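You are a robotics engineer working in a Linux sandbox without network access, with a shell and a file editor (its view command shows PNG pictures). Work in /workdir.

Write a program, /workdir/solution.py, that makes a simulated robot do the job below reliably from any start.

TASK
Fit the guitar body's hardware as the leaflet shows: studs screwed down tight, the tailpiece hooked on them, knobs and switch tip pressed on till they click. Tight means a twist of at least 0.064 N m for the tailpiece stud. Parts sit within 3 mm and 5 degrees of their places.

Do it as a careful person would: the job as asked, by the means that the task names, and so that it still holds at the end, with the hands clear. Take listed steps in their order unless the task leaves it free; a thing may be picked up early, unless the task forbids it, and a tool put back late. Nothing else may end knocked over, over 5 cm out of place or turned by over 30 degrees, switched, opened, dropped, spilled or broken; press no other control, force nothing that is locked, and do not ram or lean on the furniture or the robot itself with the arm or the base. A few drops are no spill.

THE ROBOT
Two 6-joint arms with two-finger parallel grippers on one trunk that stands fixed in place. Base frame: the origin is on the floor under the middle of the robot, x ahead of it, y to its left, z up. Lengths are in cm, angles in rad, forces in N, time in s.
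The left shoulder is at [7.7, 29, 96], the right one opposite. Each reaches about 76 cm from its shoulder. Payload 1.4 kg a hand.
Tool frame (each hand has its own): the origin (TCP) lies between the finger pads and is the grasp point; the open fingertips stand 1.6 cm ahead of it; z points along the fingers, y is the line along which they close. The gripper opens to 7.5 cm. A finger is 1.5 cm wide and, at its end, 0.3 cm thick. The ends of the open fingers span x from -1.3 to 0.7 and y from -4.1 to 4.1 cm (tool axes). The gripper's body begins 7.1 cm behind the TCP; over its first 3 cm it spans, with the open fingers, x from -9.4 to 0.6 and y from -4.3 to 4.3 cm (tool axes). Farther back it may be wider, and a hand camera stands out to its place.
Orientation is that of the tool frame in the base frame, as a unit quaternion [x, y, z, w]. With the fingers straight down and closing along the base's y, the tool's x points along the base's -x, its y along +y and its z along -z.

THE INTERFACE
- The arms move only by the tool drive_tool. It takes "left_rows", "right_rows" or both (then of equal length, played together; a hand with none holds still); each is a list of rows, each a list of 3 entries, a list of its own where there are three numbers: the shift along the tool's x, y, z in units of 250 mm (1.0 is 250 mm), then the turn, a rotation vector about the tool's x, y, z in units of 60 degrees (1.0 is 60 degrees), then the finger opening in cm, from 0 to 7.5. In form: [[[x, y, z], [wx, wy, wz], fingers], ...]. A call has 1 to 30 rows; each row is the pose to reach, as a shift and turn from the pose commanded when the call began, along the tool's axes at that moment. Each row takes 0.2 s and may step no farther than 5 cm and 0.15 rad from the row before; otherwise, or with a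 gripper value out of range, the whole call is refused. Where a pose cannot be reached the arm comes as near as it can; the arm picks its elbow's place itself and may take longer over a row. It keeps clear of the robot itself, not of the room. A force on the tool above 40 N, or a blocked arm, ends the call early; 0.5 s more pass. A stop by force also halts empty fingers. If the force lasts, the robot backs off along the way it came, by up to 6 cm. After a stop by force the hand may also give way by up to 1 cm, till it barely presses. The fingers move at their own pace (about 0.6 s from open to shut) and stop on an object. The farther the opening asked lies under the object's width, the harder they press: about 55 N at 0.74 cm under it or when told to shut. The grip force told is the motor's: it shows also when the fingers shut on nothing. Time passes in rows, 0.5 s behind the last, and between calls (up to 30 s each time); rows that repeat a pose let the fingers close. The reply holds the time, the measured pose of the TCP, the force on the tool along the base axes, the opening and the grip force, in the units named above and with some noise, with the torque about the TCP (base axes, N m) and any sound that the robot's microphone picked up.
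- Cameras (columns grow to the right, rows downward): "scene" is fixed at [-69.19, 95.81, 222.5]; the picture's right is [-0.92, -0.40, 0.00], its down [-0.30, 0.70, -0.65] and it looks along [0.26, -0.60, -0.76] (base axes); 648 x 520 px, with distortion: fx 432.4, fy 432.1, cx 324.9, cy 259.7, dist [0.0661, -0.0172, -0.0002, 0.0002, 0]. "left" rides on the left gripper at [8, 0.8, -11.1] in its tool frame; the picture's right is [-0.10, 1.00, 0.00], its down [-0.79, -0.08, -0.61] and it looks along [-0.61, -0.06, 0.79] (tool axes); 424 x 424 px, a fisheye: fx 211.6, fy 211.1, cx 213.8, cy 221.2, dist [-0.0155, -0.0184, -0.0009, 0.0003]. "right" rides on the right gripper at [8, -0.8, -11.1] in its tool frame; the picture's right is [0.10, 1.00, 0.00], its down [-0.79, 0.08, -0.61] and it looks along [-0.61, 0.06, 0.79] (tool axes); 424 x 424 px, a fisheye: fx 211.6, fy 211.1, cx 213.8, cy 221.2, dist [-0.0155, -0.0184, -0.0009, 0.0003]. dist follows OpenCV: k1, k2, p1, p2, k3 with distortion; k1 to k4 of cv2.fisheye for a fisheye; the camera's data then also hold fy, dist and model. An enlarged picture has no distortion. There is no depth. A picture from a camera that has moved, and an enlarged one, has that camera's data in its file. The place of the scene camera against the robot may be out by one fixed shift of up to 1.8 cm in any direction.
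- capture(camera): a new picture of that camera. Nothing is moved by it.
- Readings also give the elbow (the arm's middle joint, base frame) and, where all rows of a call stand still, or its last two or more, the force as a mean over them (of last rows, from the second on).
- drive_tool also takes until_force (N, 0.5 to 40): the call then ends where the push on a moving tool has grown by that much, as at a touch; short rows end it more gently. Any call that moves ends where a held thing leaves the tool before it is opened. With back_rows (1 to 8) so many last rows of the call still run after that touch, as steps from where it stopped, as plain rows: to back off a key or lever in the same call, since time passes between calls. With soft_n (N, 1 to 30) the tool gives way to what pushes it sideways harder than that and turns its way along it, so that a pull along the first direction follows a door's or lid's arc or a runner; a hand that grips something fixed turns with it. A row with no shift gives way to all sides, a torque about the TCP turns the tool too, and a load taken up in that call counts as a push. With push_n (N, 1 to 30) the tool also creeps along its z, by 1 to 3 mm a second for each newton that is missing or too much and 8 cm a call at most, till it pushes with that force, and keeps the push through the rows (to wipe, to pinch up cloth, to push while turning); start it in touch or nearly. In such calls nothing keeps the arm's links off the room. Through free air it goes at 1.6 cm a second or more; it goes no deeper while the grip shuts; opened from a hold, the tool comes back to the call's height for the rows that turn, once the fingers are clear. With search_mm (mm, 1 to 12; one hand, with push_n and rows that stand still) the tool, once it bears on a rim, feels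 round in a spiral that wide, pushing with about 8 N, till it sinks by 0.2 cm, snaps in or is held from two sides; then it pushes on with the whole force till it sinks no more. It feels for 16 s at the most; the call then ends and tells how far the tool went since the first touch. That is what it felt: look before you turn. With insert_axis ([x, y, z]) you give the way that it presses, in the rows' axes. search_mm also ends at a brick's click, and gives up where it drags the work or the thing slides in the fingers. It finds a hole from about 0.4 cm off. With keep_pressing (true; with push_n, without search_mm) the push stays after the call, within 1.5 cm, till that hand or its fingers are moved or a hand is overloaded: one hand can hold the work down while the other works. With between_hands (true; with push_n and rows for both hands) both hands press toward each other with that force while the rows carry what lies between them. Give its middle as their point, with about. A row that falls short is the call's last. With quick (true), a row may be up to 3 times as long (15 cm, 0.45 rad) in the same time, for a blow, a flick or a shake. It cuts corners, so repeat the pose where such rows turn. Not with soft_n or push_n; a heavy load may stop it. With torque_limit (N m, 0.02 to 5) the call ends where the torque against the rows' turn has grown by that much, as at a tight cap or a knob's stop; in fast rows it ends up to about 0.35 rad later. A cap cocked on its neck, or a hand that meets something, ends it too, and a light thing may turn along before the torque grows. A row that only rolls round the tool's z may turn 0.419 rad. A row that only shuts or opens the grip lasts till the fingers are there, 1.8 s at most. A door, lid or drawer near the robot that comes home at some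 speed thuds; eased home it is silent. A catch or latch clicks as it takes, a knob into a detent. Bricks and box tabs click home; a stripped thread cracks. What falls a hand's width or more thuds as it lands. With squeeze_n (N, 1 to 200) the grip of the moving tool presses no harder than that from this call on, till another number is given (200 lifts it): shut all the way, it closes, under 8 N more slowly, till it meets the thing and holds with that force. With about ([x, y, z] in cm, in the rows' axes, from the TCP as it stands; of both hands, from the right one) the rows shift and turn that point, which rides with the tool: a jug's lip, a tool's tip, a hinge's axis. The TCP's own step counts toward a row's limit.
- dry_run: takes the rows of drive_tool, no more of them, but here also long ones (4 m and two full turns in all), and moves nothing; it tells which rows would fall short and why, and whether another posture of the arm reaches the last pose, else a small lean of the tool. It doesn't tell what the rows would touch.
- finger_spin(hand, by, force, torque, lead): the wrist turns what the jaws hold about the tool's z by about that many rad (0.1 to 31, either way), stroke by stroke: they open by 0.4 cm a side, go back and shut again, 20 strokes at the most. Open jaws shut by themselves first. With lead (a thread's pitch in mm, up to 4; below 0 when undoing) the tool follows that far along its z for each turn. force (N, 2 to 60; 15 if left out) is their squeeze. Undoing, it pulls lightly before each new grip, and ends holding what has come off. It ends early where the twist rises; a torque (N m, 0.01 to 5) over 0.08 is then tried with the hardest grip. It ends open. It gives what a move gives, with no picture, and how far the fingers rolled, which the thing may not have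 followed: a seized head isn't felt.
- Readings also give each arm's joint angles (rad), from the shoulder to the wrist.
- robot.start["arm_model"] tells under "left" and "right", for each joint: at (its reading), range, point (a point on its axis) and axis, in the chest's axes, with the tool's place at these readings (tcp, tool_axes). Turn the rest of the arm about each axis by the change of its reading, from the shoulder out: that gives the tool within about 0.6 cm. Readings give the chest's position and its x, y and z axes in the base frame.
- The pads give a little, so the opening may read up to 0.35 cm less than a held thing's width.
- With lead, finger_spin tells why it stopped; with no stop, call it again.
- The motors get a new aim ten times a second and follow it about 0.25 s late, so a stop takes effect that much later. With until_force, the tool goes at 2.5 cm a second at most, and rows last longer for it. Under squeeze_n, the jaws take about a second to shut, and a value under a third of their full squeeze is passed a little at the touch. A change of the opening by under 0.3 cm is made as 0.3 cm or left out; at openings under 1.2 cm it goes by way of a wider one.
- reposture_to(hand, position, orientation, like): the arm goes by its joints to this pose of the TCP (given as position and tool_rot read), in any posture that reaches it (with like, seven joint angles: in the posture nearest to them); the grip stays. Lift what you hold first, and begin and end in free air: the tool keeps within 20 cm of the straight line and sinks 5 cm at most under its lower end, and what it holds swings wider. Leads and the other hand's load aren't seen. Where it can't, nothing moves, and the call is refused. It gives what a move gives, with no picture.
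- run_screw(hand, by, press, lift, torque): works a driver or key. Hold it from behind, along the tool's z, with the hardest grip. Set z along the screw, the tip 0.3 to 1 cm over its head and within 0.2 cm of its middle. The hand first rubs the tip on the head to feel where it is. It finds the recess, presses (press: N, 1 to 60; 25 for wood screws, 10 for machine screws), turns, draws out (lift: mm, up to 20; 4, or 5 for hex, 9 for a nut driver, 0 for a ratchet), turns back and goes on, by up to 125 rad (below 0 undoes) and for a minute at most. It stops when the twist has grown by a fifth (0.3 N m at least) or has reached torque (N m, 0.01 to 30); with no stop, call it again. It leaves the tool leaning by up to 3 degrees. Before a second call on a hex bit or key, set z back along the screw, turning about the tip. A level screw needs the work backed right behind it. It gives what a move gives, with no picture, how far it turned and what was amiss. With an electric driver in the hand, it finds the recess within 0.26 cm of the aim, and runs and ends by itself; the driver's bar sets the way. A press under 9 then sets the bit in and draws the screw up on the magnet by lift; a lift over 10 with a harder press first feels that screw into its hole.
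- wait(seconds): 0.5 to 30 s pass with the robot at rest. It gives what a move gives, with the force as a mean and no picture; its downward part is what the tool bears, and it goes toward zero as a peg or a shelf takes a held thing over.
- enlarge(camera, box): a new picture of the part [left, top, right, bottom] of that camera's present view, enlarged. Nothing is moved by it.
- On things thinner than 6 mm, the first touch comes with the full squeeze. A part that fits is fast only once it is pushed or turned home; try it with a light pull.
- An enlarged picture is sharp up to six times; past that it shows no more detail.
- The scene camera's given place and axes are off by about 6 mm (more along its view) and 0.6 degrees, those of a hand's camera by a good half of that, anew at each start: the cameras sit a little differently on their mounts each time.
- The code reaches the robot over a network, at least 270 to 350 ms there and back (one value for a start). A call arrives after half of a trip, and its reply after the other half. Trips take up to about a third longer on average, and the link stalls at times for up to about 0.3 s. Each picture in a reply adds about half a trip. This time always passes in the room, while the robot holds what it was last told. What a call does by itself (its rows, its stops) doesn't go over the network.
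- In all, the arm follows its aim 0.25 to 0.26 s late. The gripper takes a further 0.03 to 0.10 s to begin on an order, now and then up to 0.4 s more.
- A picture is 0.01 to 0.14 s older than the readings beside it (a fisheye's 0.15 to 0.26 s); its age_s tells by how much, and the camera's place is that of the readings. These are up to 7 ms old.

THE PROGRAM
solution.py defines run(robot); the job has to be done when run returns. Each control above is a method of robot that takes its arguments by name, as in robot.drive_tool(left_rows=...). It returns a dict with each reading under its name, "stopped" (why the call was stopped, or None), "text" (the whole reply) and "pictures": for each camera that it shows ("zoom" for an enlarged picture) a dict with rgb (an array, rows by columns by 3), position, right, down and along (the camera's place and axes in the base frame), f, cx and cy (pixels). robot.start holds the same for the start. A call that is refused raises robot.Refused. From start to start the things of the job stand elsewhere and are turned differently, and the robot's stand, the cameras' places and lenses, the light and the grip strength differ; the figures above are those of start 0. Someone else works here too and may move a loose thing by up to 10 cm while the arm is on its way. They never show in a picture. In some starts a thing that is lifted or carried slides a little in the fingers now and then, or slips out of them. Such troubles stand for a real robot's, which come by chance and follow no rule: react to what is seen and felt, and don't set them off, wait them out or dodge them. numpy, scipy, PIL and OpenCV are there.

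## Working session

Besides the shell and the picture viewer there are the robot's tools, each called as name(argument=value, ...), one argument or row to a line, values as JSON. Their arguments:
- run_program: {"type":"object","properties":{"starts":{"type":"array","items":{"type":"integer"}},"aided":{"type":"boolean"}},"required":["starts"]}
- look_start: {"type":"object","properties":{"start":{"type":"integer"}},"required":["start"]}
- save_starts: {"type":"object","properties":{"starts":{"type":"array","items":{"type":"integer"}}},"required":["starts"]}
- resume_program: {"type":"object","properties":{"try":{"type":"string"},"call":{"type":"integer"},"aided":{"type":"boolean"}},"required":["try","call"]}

Start 0 reads:
t: 0.0
left_position: [30.59, 12.75, 97.21]
left_tool_rot: [0.007, 1.0, -0.008, -0.001]
left_force: [0.7, -0.2, 0.0]
left_torque: [0.01, 0.04, -0.01]
left_gripper_width: 7.49
left_grip_force: 0.0
left_joint angles: [0.532, 0.244, 0.0, 1.581, 1.309, 1.557, 0.517]
left_elbow: [13.22, 25.69, 121.6]
right_position: [24.78, -47.73, 96.75]
right_tool_rot: [0.006, 1.0, -0.003, -0.009]
right_force: [-0.7, 0.3, 0.1]
right_torque: [-0.05, 0.03, -0.03]
right_gripper_width: 7.49
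right_grip_force: 0.0
right_joint angles: [-0.646, 0.087, 0.0, 1.787, 1.278, 1.585, -0.632]
right_elbow: [9.4, -32.59, 122.29]
chest position: [0.01, 0.0, 96.0]
chest axes: [[1.0, -0.0002, 0.0], [0.0002, 1.0, 0.0], [0.0, 0.0, 1.0]]
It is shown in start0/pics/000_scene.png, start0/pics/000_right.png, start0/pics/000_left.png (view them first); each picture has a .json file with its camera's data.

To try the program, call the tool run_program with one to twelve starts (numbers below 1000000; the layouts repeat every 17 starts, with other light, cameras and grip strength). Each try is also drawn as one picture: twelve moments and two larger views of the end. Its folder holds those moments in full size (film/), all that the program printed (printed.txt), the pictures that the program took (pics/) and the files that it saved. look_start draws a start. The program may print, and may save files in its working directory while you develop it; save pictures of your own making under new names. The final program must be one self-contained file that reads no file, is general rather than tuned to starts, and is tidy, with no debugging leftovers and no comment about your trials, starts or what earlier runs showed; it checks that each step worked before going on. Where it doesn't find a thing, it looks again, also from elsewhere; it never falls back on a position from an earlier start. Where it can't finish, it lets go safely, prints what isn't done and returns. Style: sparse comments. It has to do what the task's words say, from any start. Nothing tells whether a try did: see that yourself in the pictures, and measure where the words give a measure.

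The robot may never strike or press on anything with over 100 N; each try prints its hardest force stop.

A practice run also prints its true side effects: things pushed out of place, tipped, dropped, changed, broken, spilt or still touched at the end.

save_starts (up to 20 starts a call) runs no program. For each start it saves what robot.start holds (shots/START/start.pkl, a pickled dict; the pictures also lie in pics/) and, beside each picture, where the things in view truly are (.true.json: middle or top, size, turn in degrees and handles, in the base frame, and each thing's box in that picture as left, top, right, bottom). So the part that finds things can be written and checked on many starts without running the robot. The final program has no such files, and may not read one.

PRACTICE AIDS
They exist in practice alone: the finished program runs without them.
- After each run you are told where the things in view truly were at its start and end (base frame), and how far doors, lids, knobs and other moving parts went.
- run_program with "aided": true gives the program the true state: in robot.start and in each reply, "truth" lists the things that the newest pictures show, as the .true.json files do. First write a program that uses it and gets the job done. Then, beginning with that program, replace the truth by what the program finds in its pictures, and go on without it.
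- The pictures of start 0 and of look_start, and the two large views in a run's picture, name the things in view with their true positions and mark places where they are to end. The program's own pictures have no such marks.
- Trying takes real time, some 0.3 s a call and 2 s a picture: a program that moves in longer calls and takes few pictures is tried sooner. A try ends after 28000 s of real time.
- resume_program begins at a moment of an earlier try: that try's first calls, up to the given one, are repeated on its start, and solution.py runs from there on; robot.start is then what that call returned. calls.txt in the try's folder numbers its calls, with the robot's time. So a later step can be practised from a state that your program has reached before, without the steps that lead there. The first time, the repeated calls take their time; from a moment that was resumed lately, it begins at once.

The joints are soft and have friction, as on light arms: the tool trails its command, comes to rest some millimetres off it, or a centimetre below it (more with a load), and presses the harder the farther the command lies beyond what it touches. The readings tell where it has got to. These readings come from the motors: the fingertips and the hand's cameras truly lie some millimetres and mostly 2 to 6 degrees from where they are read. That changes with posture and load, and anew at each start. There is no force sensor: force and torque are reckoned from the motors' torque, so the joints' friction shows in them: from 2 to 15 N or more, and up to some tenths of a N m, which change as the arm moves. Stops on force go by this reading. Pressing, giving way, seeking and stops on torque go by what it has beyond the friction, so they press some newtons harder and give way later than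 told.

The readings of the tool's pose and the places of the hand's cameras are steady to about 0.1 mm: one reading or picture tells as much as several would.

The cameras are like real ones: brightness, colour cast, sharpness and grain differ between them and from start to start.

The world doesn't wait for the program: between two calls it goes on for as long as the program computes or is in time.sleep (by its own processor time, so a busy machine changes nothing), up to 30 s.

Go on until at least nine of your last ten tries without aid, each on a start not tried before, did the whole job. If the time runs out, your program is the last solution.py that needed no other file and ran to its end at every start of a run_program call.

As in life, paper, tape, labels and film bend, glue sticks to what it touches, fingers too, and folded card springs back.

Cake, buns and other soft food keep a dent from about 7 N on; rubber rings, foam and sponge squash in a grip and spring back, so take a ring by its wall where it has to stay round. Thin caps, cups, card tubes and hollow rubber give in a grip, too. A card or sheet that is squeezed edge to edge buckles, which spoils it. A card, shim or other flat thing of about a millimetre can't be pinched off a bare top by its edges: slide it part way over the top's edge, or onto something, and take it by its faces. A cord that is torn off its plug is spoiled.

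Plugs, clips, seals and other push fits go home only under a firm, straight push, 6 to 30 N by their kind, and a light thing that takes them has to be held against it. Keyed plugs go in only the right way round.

```bash
cd /workdir; ls -laR . | head -50; cat start0/pics/*.json; nproc; free -g; python3 -c "import cv2, scipy, numpy; print(cv2.__version__, scipy.__version__, numpy.__version__)"; pip list 2>/dev/null | head -80
```

```text
.:
total 16
drwxr-xr-x  4 agent agent 4096 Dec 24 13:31 .
drwxr-xr-x 22 root  root  4096 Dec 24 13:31 ..
drwxr-xr-x  2 agent agent 4096 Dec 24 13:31 pics
drwxr-xr-x  3 agent agent 4096 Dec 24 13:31 start0

./pics:
total 8
drwxr-xr-x 2 agent agent 4096 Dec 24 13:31 .
drwxr-xr-x 4 agent agent 4096 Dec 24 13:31 ..

./start0:
total 12
drwxr-xr-x 3 agent agent 4096 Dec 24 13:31 .
drwxr-xr-x 4 agent agent 4096 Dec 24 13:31 ..
drwxr-xr-x 2 agent agent 4096 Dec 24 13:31 pics

./start0/pics:
total 1064
drwxr-xr-x 2 agent agent   4096 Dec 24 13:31 .
drwxr-xr-x 3 agent agent   4096 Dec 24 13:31 ..
-rw-r--r-- 1 agent agent    274 Jan  1  1970 000_left.json
-rw-r--r-- 1 agent agent 269036 Jan  1  1970 000_left.png
-rw-r--r-- 1 agent agent    276 Jan  1  1970 000_right.json
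-rw-r--r-- 1 agent agent 234097 Jan  1  1970 000_right.png
-rw-r--r-- 1 agent agent    276 Jan  1  1970 000_scene.json
-rw-r--r-- 1 agent agent 559725 Jan  1  1970 000_scene.png
{"position": [22.55, 13.85, 108.25], "right": [0.1118, 0.9936, -0.0156], "down": [0.7869, -0.079, 0.6119], "along": [0.6068, -0.0807, -0.7908], "f": 211.6, "cx": 213.8, "cy": 221.2, "fy": 211.1, "dist": [-0.0155, -0.0184, -0.0009, 0.0003], "model": "fisheye", "age_s": 0.18}{"position": [16.93, -48.39, 107.88], "right": [-0.0849, 0.9964, -0.0039], "down": [0.7986, 0.0704, 0.5978], "along": [0.5959, 0.0476, -0.8016], "f": 211.6, "cx": 213.8, "cy": 221.2, "fy": 211.1, "dist": [-0.0155, -0.0184, -0.0009, 0.0003], "model": "fisheye", "age_s": 0.187}{"position": [-69.19, 95.81, 222.5], "right": [-0.9185, -0.3953, 0.0], "down": [-0.2995, 0.6958, -0.6528], "along": [0.2581, -0.5996, -0.7575], "f": 432.4, "cx": 324.9, "cy": 259.7, "fy": 432.1, "dist": [0.0661, -0.0172, -0.0002, 0.0002, 0], "model": "radial", "age_s": 0.086}2
               total        used        free      shared  buff/cache   available
Mem:               3           0           3           0           0           3
Swap:              0           0           0
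4.12.0 1.16.1 2.3.5
```

View /workdir/start0/pics/000_scene.png

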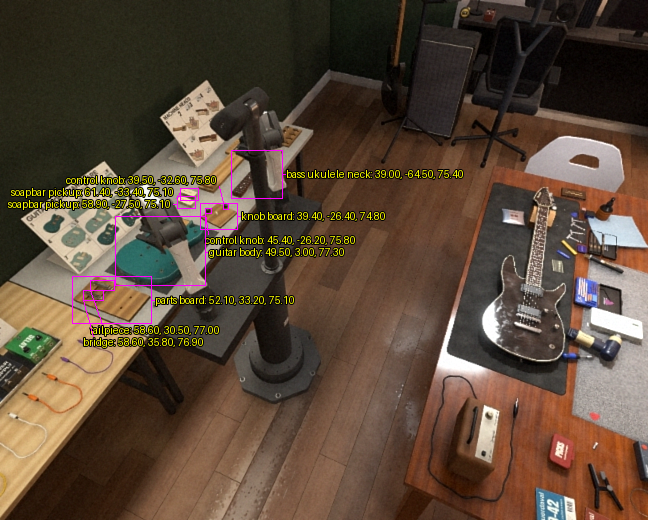

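View /workdir/start0/pics/000_right.png

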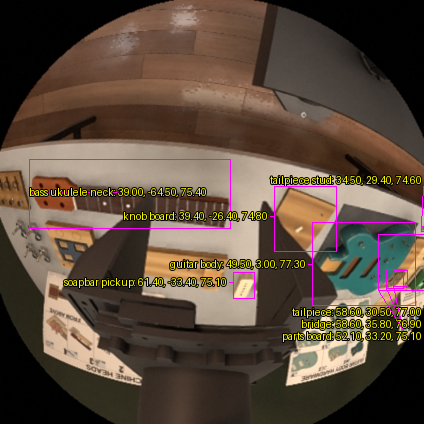

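View /workdir/start0/pics/000_left.png

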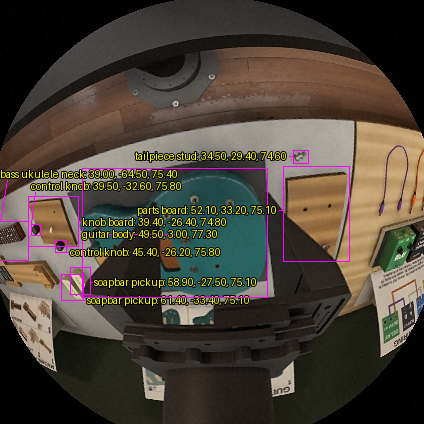

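save_starts(
  starts=[0,1,2,3,4,5,6,7,8,9,10,11,12,13,14,15,16],
)

```text
shots/0: start.pkl, pics/000_scene.true.json, pics/000_right.true.json, pics/000_left.true.json
shots/1: start.pkl, pics/000_scene.true.json, pics/000_right.true.json, pics/000_left.true.json
shots/2: start.pkl, pics/000_scene.true.json, pics/000_right.true.json, pics/000_left.true.json
shots/3: start.pkl, pics/000_scene.true.json, pics/000_right.true.json, pics/000_left.true.json
shots/4: start.pkl, pics/000_scene.true.json, pics/000_right.true.json, pics/000_left.true.json
shots/5: start.pkl, pics/000_scene.true.json, pics/000_right.true.json, pics/000_left.true.json
shots/6: start.pkl, pics/000_scene.true.json, pics/000_right.true.json, pics/000_left.true.json
shots/7: start.pkl, pics/000_scene.true.json, pics/000_right.true.json, pics/000_left.true.json
shots/8: start.pkl, pics/000_scene.true.json, pics/000_right.true.json, pics/000_left.true.json
shots/9: start.pkl, pics/000_scene.true.json, pics/000_right.true.json, pics/000_left.true.json
shots/10: start.pkl, pics/000_scene.true.json, pics/000_right.true.json, pics/000_left.true.json
shots/11: start.pkl, pics/000_scene.true.json, pics/000_right.true.json, pics/000_left.true.json
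shots/12: start.pkl, pics/000_scene.true.json, pics/000_right.true.json, pics/000_left.true.json
shots/13: start.pkl, pics/000_scene.true.json, pics/000_right.true.json, pics/000_left.true.json
shots/14: start.pkl, pics/000_scene.true.json, pics/000_right.true.json, pics/000_left.true.json
shots/15: start.pkl, pics/000_scene.true.json, pics/000_right.true.json, pics/000_left.true.json
shots/16: start.pkl, pics/000_scene.true.json, pics/000_right.true.json, pics/000_left.true.json
```

look_start(
  start=1,
)

```text
t: 0.0
left_position: [26.07, 8.02, 100.66]
left_tool_rot: [0.006, 1.0, -0.004, 0.0]
left_force: [0.1, 0.4, -0.4]
left_torque: [-0.02, -0.01, -0.01]
left_gripper_width: 7.5
left_grip_force: 0.1
left_joint angles: [0.73, 0.22, 0.0, 1.475, 1.443, 1.566, 0.719]
left_elbow: [11.81, 24.79, 121.78]
right_position: [34.11, -19.79, 97.01]
right_tool_rot: [-0.003, 1.0, 0.004, -0.001]
right_force: [-0.5, 0.4, 1.8]
right_torque: [0.02, 0.01, 0.03]
right_gripper_width: 7.5
right_grip_force: 0.0
right_joint angles: [0.302, 0.264, 0.0, 1.566, 1.312, 1.562, 0.293]
right_elbow: [14.49, -27.39, 121.51]
chest position: [-0.01, -0.01, 95.98]
chest axes: [[1.0, -0.0002, 0.0], [0.0002, 1.0, 0.0], [0.0, 0.0, 1.0]]
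pictures: runs/002_start1/pics/000_scene.png, runs/002_start1/pics/000_right.png, runs/002_start1/pics/000_left.png
```

```bash
cd /workdir; for f in shots/0/pics/*.true.json; do echo $f; cat $f; echo; done; python3 -c "
import pickle
d=pickle.load(open('shots/0/start.pkl','rb'))
for k,v in d.items():
    if k=='pictures':
        for c,p in v.items(): print(c,{a:(b if a!='rgb' else b.shape) for a,b in p.items()})
    else: print(k,v)
"
```

```text
shots/0/pics/000_left.true.json
{"time_s": 0.0, "things": [{"name": "soapbar pickup", "centre": [58.9, -27.5, 75.1], "size": [3.5, 8.6, 2.3], "yaw": -95.0, "tilt": 0, "foot_top_z": [74.0, 76.3], "box": [70, 267, 90, 294]}, {"name": "soapbar pickup", "centre": [61.4, -33.4, 75.1], "size": [3.5, 8.6, 2.3], "yaw": 89.0, "tilt": 0, "foot_top_z": [74.0, 76.3], "box": [61, 274, 83, 300]}, {"name": "tailpiece", "centre": [58.6, 30.5, 77.0], "size": [1.7, 10.2, 1.4], "yaw": -89.0, "tilt": 0, "foot_top_z": [76.3, 77.7]}, {"name": "bridge", "centre": [58.6, 35.8, 76.9], "size": [1.4, 8.7, 1.2], "yaw": -89.0, "tilt": 0, "foot_top_z": [76.3, 77.5]}, {"name": "tailpiece stud", "centre": [34.5, 29.4, 74.6], "size": [1.3, 1.3, 2.2], "yaw": 113.0, "tilt": 90, "foot_top_z": [74.0, 75.3], "box": [293, 150, 308, 163]}, {"name": "control knob", "centre": [45.4, -26.2, 75.8], "size": [2.5, 2.4, 1.6], "yaw": 41.0, "tilt": 0, "foot_top_z": [75.0, 76.6], "box": [55, 240, 66, 252]}, {"name": "control knob", "centre": [39.5, -32.6, 75.8], "size": [2.5, 2.4, 1.6], "yaw": -110.0, "tilt": 0, "foot_top_z": [75.0, 76.6], "box": [31, 224, 40, 235]}, {"name": "guitar body", "centre": [49.5, 3.0, 77.3], "size": [38.0, 30.0, 6.1], "yaw": -90.0, "tilt": 0, "foot_top_z": [74.2, 80.3], "box": [82, 168, 267, 297]}, {"name": "bass ukulele neck", "centre": [39.0, -64.5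, 75.4], "size": [44.6, 8.2, 2.8], "yaw": -90.0, "tilt": 0, "foot_top_z": [74.0, 76.8], "box": [-14, 221, 28, 260]}, {"name": "knob board", "centre": [39.4, -26.4, 74.8], "size": [12.5, 12.5, 1.7], "yaw": -99.0, "tilt": 0, "foot_top_z": [74.0, 75.7], "box": [28, 196, 78, 246]}, {"name": "parts board", "centre": [52.1, 33.2, 75.1], "size": [13.0, 27.0, 2.3], "yaw": -89.0, "tilt": 0, "foot_top_z": [74.0, 76.3], "box": [283, 166, 349, 261]}]}
shots/0/pics/000_right.true.json
{"time_s": 0.0, "things": [{"name": "soapbar pickup", "centre": [58.9, -27.5, 75.1], "size": [3.5, 8.6, 2.3], "yaw": -95.0, "tilt": 0, "foot_top_z": [74.0, 76.3]}, {"name": "soapbar pickup", "centre": [61.4, -33.4, 75.1], "size": [3.5, 8.6, 2.3], "yaw": 89.0, "tilt": 0, "foot_top_z": [74.0, 76.3], "box": [233, 272, 254, 298]}, {"name": "tailpiece", "centre": [58.6, 30.5, 77.0], "size": [1.7, 10.2, 1.4], "yaw": -89.0, "tilt": 0, "foot_top_z": [76.3, 77.7], "box": [386, 269, 403, 288]}, {"name": "bridge", "centre": [58.6, 35.8, 76.9], "size": [1.4, 8.7, 1.2], "yaw": -89.0, "tilt": 0, "foot_top_z": [76.3, 77.5], "box": [393, 270, 407, 286]}, {"name": "tailpiece stud", "centre": [34.5, 29.4, 74.6], "size": [1.3, 1.3, 2.2], "yaw": 113.0, "tilt": 90, "foot_top_z": [74.0, 75.3], "box": [421, 226, 426, 231]}, {"name": "control knob", "centre": [45.4, -26.2, 75.8], "size": [2.5, 2.4, 1.6], "yaw": 41.0, "tilt": 0, "foot_top_z": [75.0, 76.6]}, {"name": "control knob", "centre": [39.5, -32.6, 75.8], "size": [2.5, 2.4, 1.6], "yaw": -110.0, "tilt": 0, "foot_top_z": [75.0, 76.6]}, {"name": "guitar body", "centre": [49.5, 3.0, 77.3], "size": [38.0, 30.0, 6.1], "yaw": -90.0, "tilt": 0, "foot_top_z": [74.2, 80.3], "box": [312, 222, 415, 305]}, {"name": "bass ukulele neck", "centre": [39.0, -64.5, 75.4], "size": [44.6, 8.2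, 2.8], "yaw": -90.0, "tilt": 0, "foot_top_z": [74.0, 76.8], "box": [29, 159, 230, 228]}, {"name": "knob board", "centre": [39.4, -26.4, 74.8], "size": [12.5, 12.5, 1.7], "yaw": -99.0, "tilt": 0, "foot_top_z": [74.0, 75.7], "box": [274, 186, 336, 251]}, {"name": "parts board", "centre": [52.1, 33.2, 75.1], "size": [13.0, 27.0, 2.3], "yaw": -89.0, "tilt": 0, "foot_top_z": [74.0, 76.3], "box": [378, 234, 428, 290]}]}
shots/0/pics/000_scene.true.json
{"time_s": 0.0, "things": [{"name": "soapbar pickup", "centre": [58.9, -27.5, 75.1], "size": [3.5, 8.6, 2.3], "yaw": -95.0, "tilt": 0, "foot_top_z": [74.0, 76.3], "box": [177, 196, 195, 208]}, {"name": "soapbar pickup", "centre": [61.4, -33.4, 75.1], "size": [3.5, 8.6, 2.3], "yaw": 89.0, "tilt": 0, "foot_top_z": [74.0, 76.3], "box": [180, 188, 198, 200]}, {"name": "tailpiece", "centre": [58.6, 30.5, 77.0], "size": [1.7, 10.2, 1.4], "yaw": -89.0, "tilt": 0, "foot_top_z": [76.3, 77.7], "box": [90, 280, 114, 290]}, {"name": "bridge", "centre": [58.6, 35.8, 76.9], "size": [1.4, 8.7, 1.2], "yaw": -89.0, "tilt": 0, "foot_top_z": [76.3, 77.5], "box": [83, 290, 103, 300]}, {"name": "tailpiece stud", "centre": [34.5, 29.4, 74.6], "size": [1.3, 1.3, 2.2], "yaw": 113.0, "tilt": 90, "foot_top_z": [74.0, 75.3]}, {"name": "control knob", "centre": [45.4, -26.2, 75.8], "size": [2.5, 2.4, 1.6], "yaw": 41.0, "tilt": 0, "foot_top_z": [75.0, 76.6], "box": [205, 208, 211, 213]}, {"name": "control knob", "centre": [39.5, -32.6, 75.8], "size": [2.5, 2.4, 1.6], "yaw": -110.0, "tilt": 0, "foot_top_z": [75.0, 76.6], "box": [223, 203, 228, 209]}, {"name": "guitar body", "centre": [49.5, 3.0, 77.3], "size": [38.0, 30.0, 6.1], "yaw": -90.0, "tilt": 0, "foot_top_z": [74.2, 80.3], "box": [115, 216, 205, 285]}, {"name": "bass ukulele neck", "centre": [39.0,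 -64.5, 75.4], "size": [44.6, 8.2, 2.8], "yaw": -90.0, "tilt": 0, "foot_top_z": [74.0, 76.8], "box": [231, 150, 282, 198]}, {"name": "knob board", "centre": [39.4, -26.4, 74.8], "size": [12.5, 12.5, 1.7], "yaw": -99.0, "tilt": 0, "foot_top_z": [74.0, 75.7], "box": [200, 203, 237, 229]}, {"name": "parts board", "centre": [52.1, 33.2, 75.1], "size": [13.0, 27.0, 2.3], "yaw": -89.0, "tilt": 0, "foot_top_z": [74.0, 76.3], "box": [72, 276, 151, 323]}]}
stopped None
text t: 0.0
left_position: [30.59, 12.75, 97.21]
left_tool_rot: [0.007, 1.0, -0.008, -0.001]
left_force: [0.7, -0.2, 0.0]
left_torque: [0.01, 0.04, -0.01]
left_gripper_width: 7.49
left_grip_force: 0.0
left_joint angles: [0.532, 0.244, 0.0, 1.581, 1.309, 1.557, 0.517]
left_elbow: [13.22, 25.69, 121.6]
right_position: [24.78, -47.73, 96.75]
right_tool_rot: [0.006, 1.0, -0.003, -0.009]
right_force: [-0.7, 0.3, 0.1]
right_torque: [-0.05, 0.03, -0.03]
right_gripper_width: 7.49
right_grip_force: 0.0
right_joint angles: [-0.646, 0.087, 0.0, 1.787, 1.278, 1.585, -0.632]
right_elbow: [9.4, -32.59, 122.29]
chest position: [0.01, 0.0, 96.0]
chest axes: [[1.0, -0.0002, 0.0], [0.0002, 1.0, 0.0], [0.0, 0.0, 1.0]]
t 0.0
left_position [30.59, 12.75, 97.21]
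left_tool_rot [0.007, 1.0, -0.008, -0.001]
left_force [0.7, -0.2, 0.0]
left_torque [0.01, 0.04, -0.01]
left_gripper_width 7.49
left_grip_force 0.0
left_joint angles [0.532, 0.244, 0.0, 1.581, 1.309, 1.557, 0.517]
left_elbow [13.22, 25.69, 121.6]
right_position [24.78, -47.73, 96.75]
right_tool_rot [0.006, 1.0, -0.003, -0.009]
right_force [-0.7, 0.3, 0.1]
right_torque [-0.05, 0.03, -0.03]
right_gripper_width 7.49
right_grip_force 0.0
right_joint angles [-0.646, 0.087, 0.0, 1.787, 1.278, 1.585, -0.632]
right_elbow [9.4, -32.59, 122.29]
chest position [0.01, 0.0, 96.0]
chest axes [[1.0, -0.0002, 0.0], [0.0002, 1.0, 0.0], [0.0, 0.0, 1.0]]
scene {'position': array([-69.19,  95.81, 222.5 ]), 'right': array([-0.9185, -0.3953,  0.    ]), 'down': array([-0.2995,  0.6958, -0.6528]), 'along': array([ 0.2581, -0.5996, -0.7575]), 'f': 432.4, 'cx': 324.9, 'cy': 259.7, 'fy': 432.1, 'dist': array([ 0.0661, -0.0172, -0.0002,  0.0002,  0.    ]), 'model': 'radial', 'age_s': 0.086, 'rgb': (520, 648, 3)}
right {'position': array([ 16.93, -48.39, 107.88]), 'right': array([-0.0849,  0.9964, -0.0039]), 'down': array([0.7986, 0.0704, 0.5978]), 'along': array([ 0.5959,  0.0476, -0.8016]), 'f': 211.6, 'cx': 213.8, 'cy': 221.2, 'fy': 211.1, 'dist': array([-0.0155, -0.0184, -0.0009,  0.0003]), 'model': 'fisheye', 'age_s': 0.187, 'rgb': (424, 424, 3)}
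left {'position': array([ 22.55,  13.85, 108.25]), 'right': array([ 0.1118,  0.9936, -0.0156]), 'down': array([ 0.7869, -0.079 ,  0.6119]), 'along': array([ 0.6068, -0.0807, -0.7908]), 'f': 211.6, 'cx': 213.8, 'cy': 221.2, 'fy': 211.1, 'dist': array([-0.0155, -0.0184, -0.0009,  0.0003]), 'model': 'fisheye', 'age_s': 0.18, 'rgb': (424, 424, 3)}
arm_model {'left': {'at': [0.53163, 0.24487, 0.0, 1.58162, 1.309, 1.55718, 0.51714], 'range': [[-2.58309, 3.01942], [-1.53589, 2.05949], [0.0, 0.0], [0.03491, 3.05433], [-1.53589, 1.53589], [0.03491, 3.10669], [-2.05949, 2.05949]], 'point': [[6.0, 30.0, -4.09], [7.72, 28.98, 0.0], [7.72, 28.98, 0.0], [13.24, 25.74, 25.61], [34.98, 12.95, 25.22], [38.42, 10.93, 17.84], [35.01, 12.88, 14.29]], 'axis': [[0.0, 0.0, -1.0], [0.507, 0.862, 0.0], [0.0, 0.0, 0.0], [0.507, 0.862, 0.0], [0.507, 0.862, 0.0], [0.8619, -0.507, 0.0061], [0.0017, 0.0149, 0.9999]], 'slides': [False, False, False, False, False, False, False], 'tcp': [30.59, 12.75, 1.2], 'tool_axes': [[-0.9999, 0.0146, 0.0015], [0.0146, 0.9998, -0.0149], [-0.0017, -0.0149, -0.9999]]}, 'right': {'at': [-0.64525, 0.08744, 0.0, 1.78722, 1.2781, 1.58528, -0.63251], 'range': [[-2.58309, 3.01942], [-1.53589, 2.05949], [0.0, 0.0], [0.03491, 3.05433], [-1.53589, 1.53589], [0.03491, 3.10669], [-2.05949, 2.05949]], 'point': [[6.0, -30.0, -4.09], [7.6, -31.2, 0.0], [7.6, -31.2, 0.0], [9.44, -32.59, 26.3], [29.55, -47.73, 24.69], [32.64, -50.06, 17.25], [29.42, -47.7, 13.76]], 'axis': [[0.0, 0.0, 1.0], [0.6014, 0.7989, 0.0], [0.0, 0.0, 0.0], [0.6014, 0.7989, 0.0], [0.6014, 0.7989, 0.0], [-0.7989, 0.6014, 0.0111], [-0.0176, -0.0049, -0.9998]], 'slides': [False, False, False, False, False, False, False], 'tcp': [24.79, -47.71, 0.74], 'tool_axes': [[-0.9998, 0.0127, 0.0175], [0.0126, 0.9999, -0.0051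], [-0.0176, -0.0049, -0.9998]]}}
```

View /workdir/runs/002_start1/pics/000_scene.png

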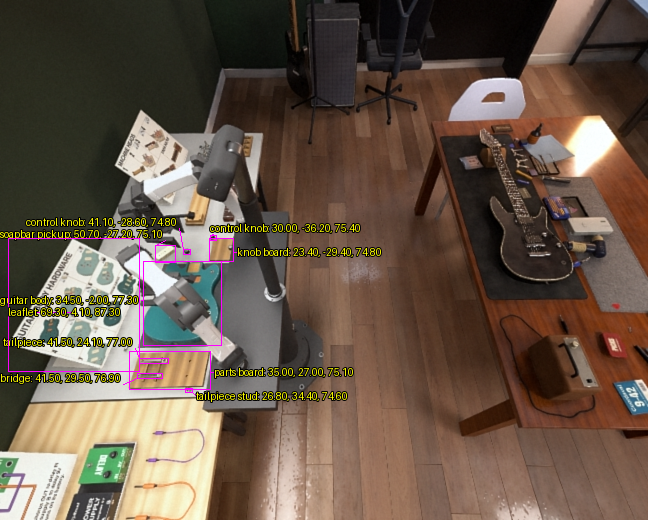

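View /workdir/runs/002_start1/pics/000_left.png

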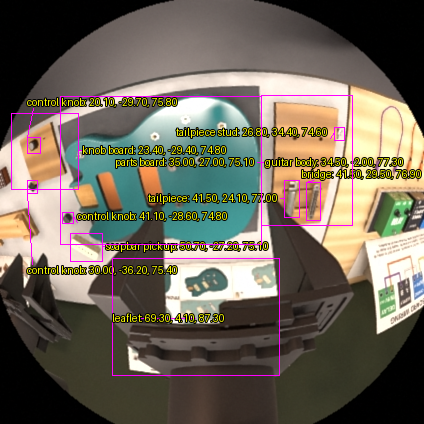

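```bash
cd /workdir; cat > tab.py <<'E'
import json,glob,pickle
for s in range(17):
    seen={}
    for f in glob.glob(f'shots/{s}/pics/*.true.json'):
        for t in json.load(open(f))['things']:
            seen[(t['name'],tuple(t['centre']))]=t
    d=pickle.load(open(f'shots/{s}/start.pkl','rb'))
    print('==',s,d['left_position'],d['right_position'],d['pictures']['scene']['position'],d['chest position'])
    for k in sorted(seen):
        t=seen[k]
        print('   ',t['name'],t['centre'],t['size'],t['yaw'],t['tilt'],t['foot_top_z'],{a:b for a,b in t.items() if a not in('name','centre','size','yaw','tilt','foot_top_z','box')})
E
python3 tab.py
cat > solution.py <<'E'
import numpy as np
def run(robot):
    print(robot.start.keys())
    print(robot.start.get('truth'))
    for box in ([10,230,150,370],[130,230,250,400]):
        r=robot.enlarge(camera='scene',box=box)
        print(r['text'])
        print({k:(v if k!='rgb' else v.shape) for k,v in r['pictures']['zoom'].items()})
    r=robot.enlarge(camera='left',box=[80,80,280,280])
    print(r['text'])
    print({k:(v if k!='rgb' else v.shape) for k,v in r['pictures']['zoom'].items()})
    r=robot.enlarge(camera='left',box=[260,90,360,230])
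    r=robot.enlarge(camera='left',box=[0,110,110,270])
E
```

```text
== 0 [30.59, 12.75, 97.21] [24.78, -47.73, 96.75] [-69.19  95.81 222.5 ] [0.01, 0.0, 96.0]
    bass ukulele neck [39.0, -64.5, 75.4] [44.6, 8.2, 2.8] -90.0 0 [74.0, 76.8] {}
    bridge [58.6, 35.8, 76.9] [1.4, 8.7, 1.2] -89.0 0 [76.3, 77.5] {}
    control knob [39.5, -32.6, 75.8] [2.5, 2.4, 1.6] -110.0 0 [75.0, 76.6] {}
    control knob [45.4, -26.2, 75.8] [2.5, 2.4, 1.6] 41.0 0 [75.0, 76.6] {}
    guitar body [49.5, 3.0, 77.3] [38.0, 30.0, 6.1] -90.0 0 [74.2, 80.3] {}
    knob board [39.4, -26.4, 74.8] [12.5, 12.5, 1.7] -99.0 0 [74.0, 75.7] {}
    parts board [52.1, 33.2, 75.1] [13.0, 27.0, 2.3] -89.0 0 [74.0, 76.3] {}
    soapbar pickup [58.9, -27.5, 75.1] [3.5, 8.6, 2.3] -95.0 0 [74.0, 76.3] {}
    soapbar pickup [61.4, -33.4, 75.1] [3.5, 8.6, 2.3] 89.0 0 [74.0, 76.3] {}
    tailpiece [58.6, 30.5, 77.0] [1.7, 10.2, 1.4] -89.0 0 [76.3, 77.7] {}
    tailpiece stud [34.5, 29.4, 74.6] [1.3, 1.3, 2.2] 113.0 90 [74.0, 75.3] {}
== 1 [26.07, 8.02, 100.66] [34.11, -19.79, 97.01] [-26.29  64.   209.51] [-0.01, -0.01, 95.98]
    bridge [41.5, 29.5, 76.9] [1.4, 8.7, 1.2] -90.0 0 [76.3, 77.5] {}
    control knob [20.1, -29.7, 75.8] [2.5, 2.4, 1.6] -39.0 0 [75.0, 76.6] {}
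    control knob [30.0, -36.2, 75.4] [2.5, 2.4, 1.6] 64.0 40 [73.7, 77.1] {}
    control knob [41.1, -28.6, 74.8] [2.5, 2.4, 1.6] -173.0 0 [74.0, 75.6] {}
    guitar body [34.5, -2.0, 77.3] [38.0, 30.0, 6.1] -90.0 0 [74.2, 80.3] {}
    knob board [23.4, -29.4, 74.8] [12.5, 12.5, 1.7] -89.0 0 [74.0, 75.7] {}
    leaflet [69.3, 4.1, 87.3] [42.0, 19.3, 26.5] -94.0 0 [74.0, 100.5] {}
    parts board [35.0, 27.0, 75.1] [13.0, 27.0, 2.3] -90.0 0 [74.0, 76.3] {}
    soapbar pickup [50.7, -27.2, 75.1] [3.5, 8.6, 2.3] 137.0 0 [74.0, 76.3] {}
    soapbar pickup [63.1, -24.6, 75.1] [3.5, 8.6, 2.3] 21.0 0 [74.0, 76.3] {}
    switch tip [40.4, -22.8, 74.4] [1.0, 1.0, 1.8] 96.0 85 [73.8, 75.1] {}
    tailpiece [41.5, 24.1, 77.0] [1.7, 10.2, 1.4] -90.0 0 [76.3, 77.7] {}
    tailpiece stud [26.8, 34.4, 74.6] [1.3, 1.3, 2.2] -17.0 90 [74.0, 75.3] {}
    tailpiece stud [54.8, 18.3, 74.6] [1.3, 1.3, 2.2] 78.0 90 [74.0, 75.3] {}
== 2 [27.33, 0.18, 97.31] [30.11, -25.33, 96.95] [-107.67 -230.43  210.12] [0.0, 0.02, 95.99]
    bridge [46.5, 29.5, 76.9] [1.4, 8.7, 1.2] -90.0 0 [76.3, 77.5] {}
    control knob [21.5, -28.2, 74.8] [2.5, 2.4, 1.6] 9.0 0 [74.0, 75.6] {}
    control knob [21.6, -37.1, 74.8] [2.5, 2.4, 1.6] -108.0 0 [74.0, 75.6] {}
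    control knob [37.3, -45.7, 74.8] [2.5, 2.4, 1.6] 35.0 0 [74.0, 75.6] {}
    guitar body [39.5, -2.0, 77.3] [38.0, 30.0, 6.1] -90.0 0 [74.2, 80.3] {}
    knob board [31.5, -31.5, 74.8] [12.5, 12.5, 1.7] -90.0 0 [74.0, 75.7] {}
    parts board [40.0, 27.0, 75.1] [13.0, 27.0, 2.3] -90.0 0 [74.0, 76.3] {}
    soapbar pickup [44.7, -28.7, 75.1] [3.5, 8.6, 2.3] -94.0 0 [74.0, 76.3] {}
    soapbar pickup [48.0, -35.2, 75.1] [3.5, 8.6, 2.3] -94.0 0 [74.0, 76.3] {}
    tailpiece [46.5, 24.1, 77.0] [1.7, 10.2, 1.4] -90.0 0 [76.3, 77.7] {}
    tailpiece stud [22.8, 22.2, 74.6] [1.3, 1.3, 2.2] 99.0 90 [74.0, 75.3] {}
== 3 [32.22, 9.11, 97.04] [33.58, -20.66, 96.98] [ -21.17 -156.43  185.71] [-0.01, 0.01, 96.01]
    bridge [38.1, 33.9, 76.9] [1.4, 8.7, 1.2] -87.0 0 [76.3, 77.5] {}
    control knob [49.6, -36.4, 74.8] [2.5, 2.4, 1.6] -123.0 0 [74.0, 75.6] {}
    control knob [50.2, -29.5, 74.8] [2.5, 2.4, 1.6] 76.0 0 [74.0, 75.6] {}
    control knob [51.7, -19.1, 74.8] [2.5, 2.4, 1.6] 104.0 0 [74.0, 75.6] {}
    guitar body [34.5, 3.0, 77.3] [38.0, 30.0, 6.1] -90.0 0 [74.2, 80.3] {}
    knob board [26.5, -26.5, 74.8] [12.5, 12.5, 1.7] -90.0 0 [74.0, 75.7] {}
    leaflet [68.5, -7.3, 87.3] [42.0, 19.3, 26.5] -82.0 0 [74.0, 100.5] {}
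    parts board [31.7, 31.0, 75.1] [13.0, 27.0, 2.3] -87.0 0 [74.0, 76.3] {}
    soapbar pickup [38.5, -21.5, 75.1] [3.5, 8.6, 2.3] -47.0 0 [74.0, 76.3] {}
    soapbar pickup [40.2, -29.3, 75.1] [3.5, 8.6, 2.3] 94.0 0 [74.0, 76.3] {}
    switch tip [36.6, -34.2, 74.4] [1.0, 1.0, 1.8] -30.0 85 [73.8, 75.1] {}
    tailpiece [38.4, 28.6, 77.0] [1.7, 10.2, 1.4] -87.0 0 [76.3, 77.7] {}
    tailpiece stud [49.9, 28.5, 74.6] [1.3, 1.3, 2.2] -12.0 90 [74.0, 75.3] {}
    tailpiece stud [52.4, 16.3, 74.6] [1.3, 1.3, 2.2] -98.0 90 [74.0, 75.3] {}
== 4 [33.17, 21.7, 96.98] [28.15, -43.8, 99.7] [-130.73   96.44  205.28] [-0.01, 0.0, 95.99]
    bass ukulele neck [29.0, -54.5, 75.4] [44.6, 8.2, 2.8] -90.0 0 [74.0, 76.8] {}
    bridge [43.6, 46.1, 76.9] [1.4, 8.7, 1.2] -89.0 0 [76.3, 77.5] {}
    control knob [28.0, -20.7, 75.8] [2.5, 2.4, 1.6] 164.0 0 [75.0, 76.6] {}
    control knob [40.8, -12.9, 74.8] [2.5, 2.4, 1.6] 20.0 0 [74.0, 75.6] {}
    control knob [53.3, -26.1, 74.8] [2.5, 2.4, 1.6] 36.0 0 [74.0, 75.6] {}
    guitar body [39.5, 13.0, 77.3] [38.0, 30.0, 6.1] -90.0 0 [74.2, 80.3] {}
    knob board [29.1, -18.6, 74.8] [12.5, 12.5, 1.7] -104.0 0 [74.0, 75.7] {}
    leaflet [69.8, 5.6, 87.3] [42.0, 19.3, 26.5] -91.0 0 [74.0, 100.5] {}
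    parts board [37.1, 43.5, 75.1] [13.0, 27.0, 2.3] -89.0 0 [74.0, 76.3] {}
    soapbar pickup [43.8, -23.6, 75.1] [3.5, 8.6, 2.3] -70.0 0 [74.0, 76.3] {}
    soapbar pickup [49.0, -12.2, 75.1] [3.5, 8.6, 2.3] -64.0 0 [74.0, 76.3] {}
    switch tip [29.9, -8.9, 74.4] [1.0, 1.0, 1.8] -101.0 85 [73.8, 75.1] {}
    tailpiece [43.6, 40.7, 77.0] [1.7, 10.2, 1.4] -89.0 0 [76.3, 77.7] {}
== 5 [26.15, 46.3, 101.52] [31.25, -10.95, 97.08] [-108.09   79.12  229.22] [0.0, -0.01, 96.0]
    bridge [47.2, 38.3, 76.9] [1.4, 8.7, 1.2] -90.0 0 [76.3, 77.5] {}
    control knob [26.8, -28.6, 75.3] [2.5, 2.4, 1.6] -173.0 33 [74.0, 76.7] {}
    control knob [35.1, -33.8, 74.8] [2.5, 2.4, 1.6] 88.0 0 [74.0, 75.6] {}
    control knob [43.1, -15.2, 74.8] [2.5, 2.4, 1.6] 59.0 0 [74.0, 75.6] {}
    guitar body [39.5, 8.0, 77.3] [38.0, 30.0, 6.1] -90.0 0 [74.2, 80.3] {}
    knob board [30.4, -20.9, 74.8] [12.5, 12.5, 1.7] -84.0 0 [74.0, 75.7] {}
    orange patch plug [38.6, 73.5, 74.7] [1.3, 1.3, 7.3] -90.0 90 [74.0, 75.3] {}
    parts board [40.7, 35.8, 75.1] [13.0, 27.0, 2.3] -90.0 0 [74.0, 76.3] {}Traceback (most recent call last):
  File "/workdir/tab.py", line 11, in <module>
    print('   ',t['name'],t['centre'],t['size'],t['yaw'],t['tilt'],t['foot_top_z'],{a:b for a,b in t.items() if a not in('name','centre','size','yaw','tilt','foot_top_z','box')})
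                                      ~^^^^^^^^
KeyError: 'size'
```

run_program(
  starts=[1],
  aided=true,
)

```text
start 1: the program ran to its end; ended at 2 s after 5 calls; force stops 0; side effects: none; picture: runs/003_start1/film.png
truly, at the start (base frame, cm): soapbar pickup middle [63.1, -24.6, 75.1], turned 21.0 degrees; soapbar pickup middle [50.7, -27.2, 75.1], turned 137.0 degrees; tailpiece middle [41.5, 24.1, 77.0], turned -90.0 degrees; bridge middle [41.5, 29.5, 76.9], turned -90.0 degrees; tailpiece stud middle [26.8, 34.4, 74.6], turned -17.0 degrees; tailpiece stud middle [54.8, 18.3, 74.6], turned 78.0 degrees; control knob middle [20.1, -29.7, 75.8], turned -39.0 degrees; control knob middle [30.0, -36.2, 75.4], turned 64.0 degrees; control knob middle [41.1, -28.6, 74.8], turned -173.0 degrees; switch tip middle [40.4, -22.8, 74.4], turned 96.0 degrees; knob board middle [23.4, -29.4, 74.8], turned -89.0 degrees; guitar body middle [34.5, -2.0, 77.3], turned -90.0 degrees; parts board middle [35.0, 27.0, 75.1], turned -90.0 degrees; leaflet middle [69.3, 4.1, 87.3], turned -94.0 degrees
truly, at the end (base frame, cm): soapbar pickup middle [63.1, -24.6, 75.1], turned 21.0 degrees; soapbar pickup middle [50.7, -27.2, 75.1], turned 137.0 degrees; tailpiece middle [41.5, 24.1, 77.0], turned -90.0 degrees; bridge middle [41.5, 29.5, 76.9], turned -90.0 degrees; tailpiece stud middle [26.8, 34.4, 74.6], turned -17.0 degrees; tailpiece stud middle [54.8, 18.3, 74.6], turned 78.0 degrees; control knob middle [20.1, -29.7, 75.8], turned -39.0 degrees; control knob middle [30.0, -36.2, 75.4], turned 64.0 degrees; control knob middle [41.1, -28.6, 74.8], turned -173.0 degrees; switch tip middle [40.4, -22.8, 74.4], turned 96.0 degrees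; knob board middle [23.4, -29.4, 74.8], turned -89.0 degrees; guitar body middle [34.5, -2.0, 77.3], turned -90.0 degrees; parts board middle [35.0, 27.0, 75.1], turned -90.0 degrees; leaflet middle [69.3, 4.1, 87.3], turned -94.0 degrees
ce', 'centre': [41.5, 24.1, 77.0], 'size': [1.7, 10.2, 1.4], 'yaw': -90.0, 'tilt': 0, 'foot_top_z': [76.3, 77.7]}, {'name': 'bridge', 'centre': [41.5, 29.5, 76.9], 'size': [1.4, 8.7, 1.2], 'yaw': -90.0, 'tilt': 0, 'foot_top_z': [76.3, 77.5]}, {'name': 'tailpiece stud', 'centre': [26.8, 34.4, 74.6], 'size': [1.3, 1.3, 2.2], 'yaw': -17.0, 'tilt': 90, 'foot_top_z': [74.0, 75.3]}, {'name': 'tailpiece stud', 'centre': [54.8, 18.3, 74.6], 'size': [1.3, 1.3, 2.2], 'yaw': 78.0, 'tilt': 90, 'foot_top_z': [74.0, 75.3]}, {'name': 'control knob', 'centre': [20.1, -29.7, 75.8], 'size': [2.5, 2.4, 1.6], 'yaw': -39.0, 'tilt': 0, 'foot_top_z': [75.0, 76.6]}, {'name': 'control knob', 'centre': [30.0, -36.2, 75.4], 'size': [2.5, 2.4, 1.6], 'yaw': 64.0, 'tilt': 40, 'foot_top_z': [73.7, 77.1]}, {'name': 'control knob', 'centre': [41.1, -28.6, 74.8], 'size': [2.5, 2.4, 1.6], 'yaw': -173.0, 'tilt': 0, 'foot_top_z': [74.0, 75.6]}, {'name': 'switch tip', 'centre': [40.4, -22.8, 74.4], 'size': [1.0, 1.0, 1.8], 'yaw': 96.0, 'tilt': 85, 'foot_top_z': [73.8, 75.1]}, {'name': 'knob board', 'centre': [23.4, -29.4, 74.8], 'size': [12.5, 12.5, 1.7], 'yaw': -89.0, 'tilt': 0, 'foot_top_z': [74.0, 75.7]}, {'name': 'guitar body', 'centre': [34.5, -2.0, 77.3], 'size': [38.0, 30.0, 6.1], 'yaw': -90.0, 'tilt': 0, 'foot_top_z': [74.2, 80.3]}, {'name': 'parts board', 'centre': [35.0, 27.0, 75.1], 'size': [13.0, 27.0, 2.3], 'yaw': -90.0, 'tilt': 0, 'foot_top_z': [74.0, 76.3]}, {'name': 'leaflet', 'centre': [69.3, 4.1, 87.3], 'size': [42.0, 19.3, 26.5], 'yaw': -94.0, 'tilt': 0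, 'foot_top_z': [74.0, 100.5]}]
3.78 times; it has an f, cx and cy of its own
{'position': array([-26.29,  64.  , 209.51]), 'right': array([-1.    ,  0.0043,  0.    ]), 'down': array([ 0.0036,  0.8385, -0.5448]), 'along': array([-0.0023, -0.5448, -0.8385]), 'f': 1275.1, 'cx': 1203.8, 'cy': 110.4, 'age_s': 0.043, 'rgb': (520, 648, 3)}
3.09 times; it has an f, cx and cy of its own
{'position': array([-26.29,  64.  , 209.51]), 'right': array([-1.    ,  0.0043,  0.    ]), 'down': array([ 0.0036,  0.8385, -0.5448]), 'along': array([-0.0023, -0.5448, -0.8385]), 'f': 1041.1, 'cx': 733.5, 'cy': 91.4, 'age_s': 0.057, 'rgb': (520, 648, 3)}
1.48 times; it has an f, cx and cy of its own
{'position': array([ 18.01,   8.96, 111.73]), 'right': array([ 0.1089,  0.994 , -0.0067]), 'down': array([ 0.7864, -0.0821,  0.6122]), 'along': array([ 0.6081, -0.0719, -0.7906]), 'f': 313.6, 'cx': 300.1, 'cy': 317.4, 'age_s': 0.216, 'rgb': (424, 424, 3)}
```

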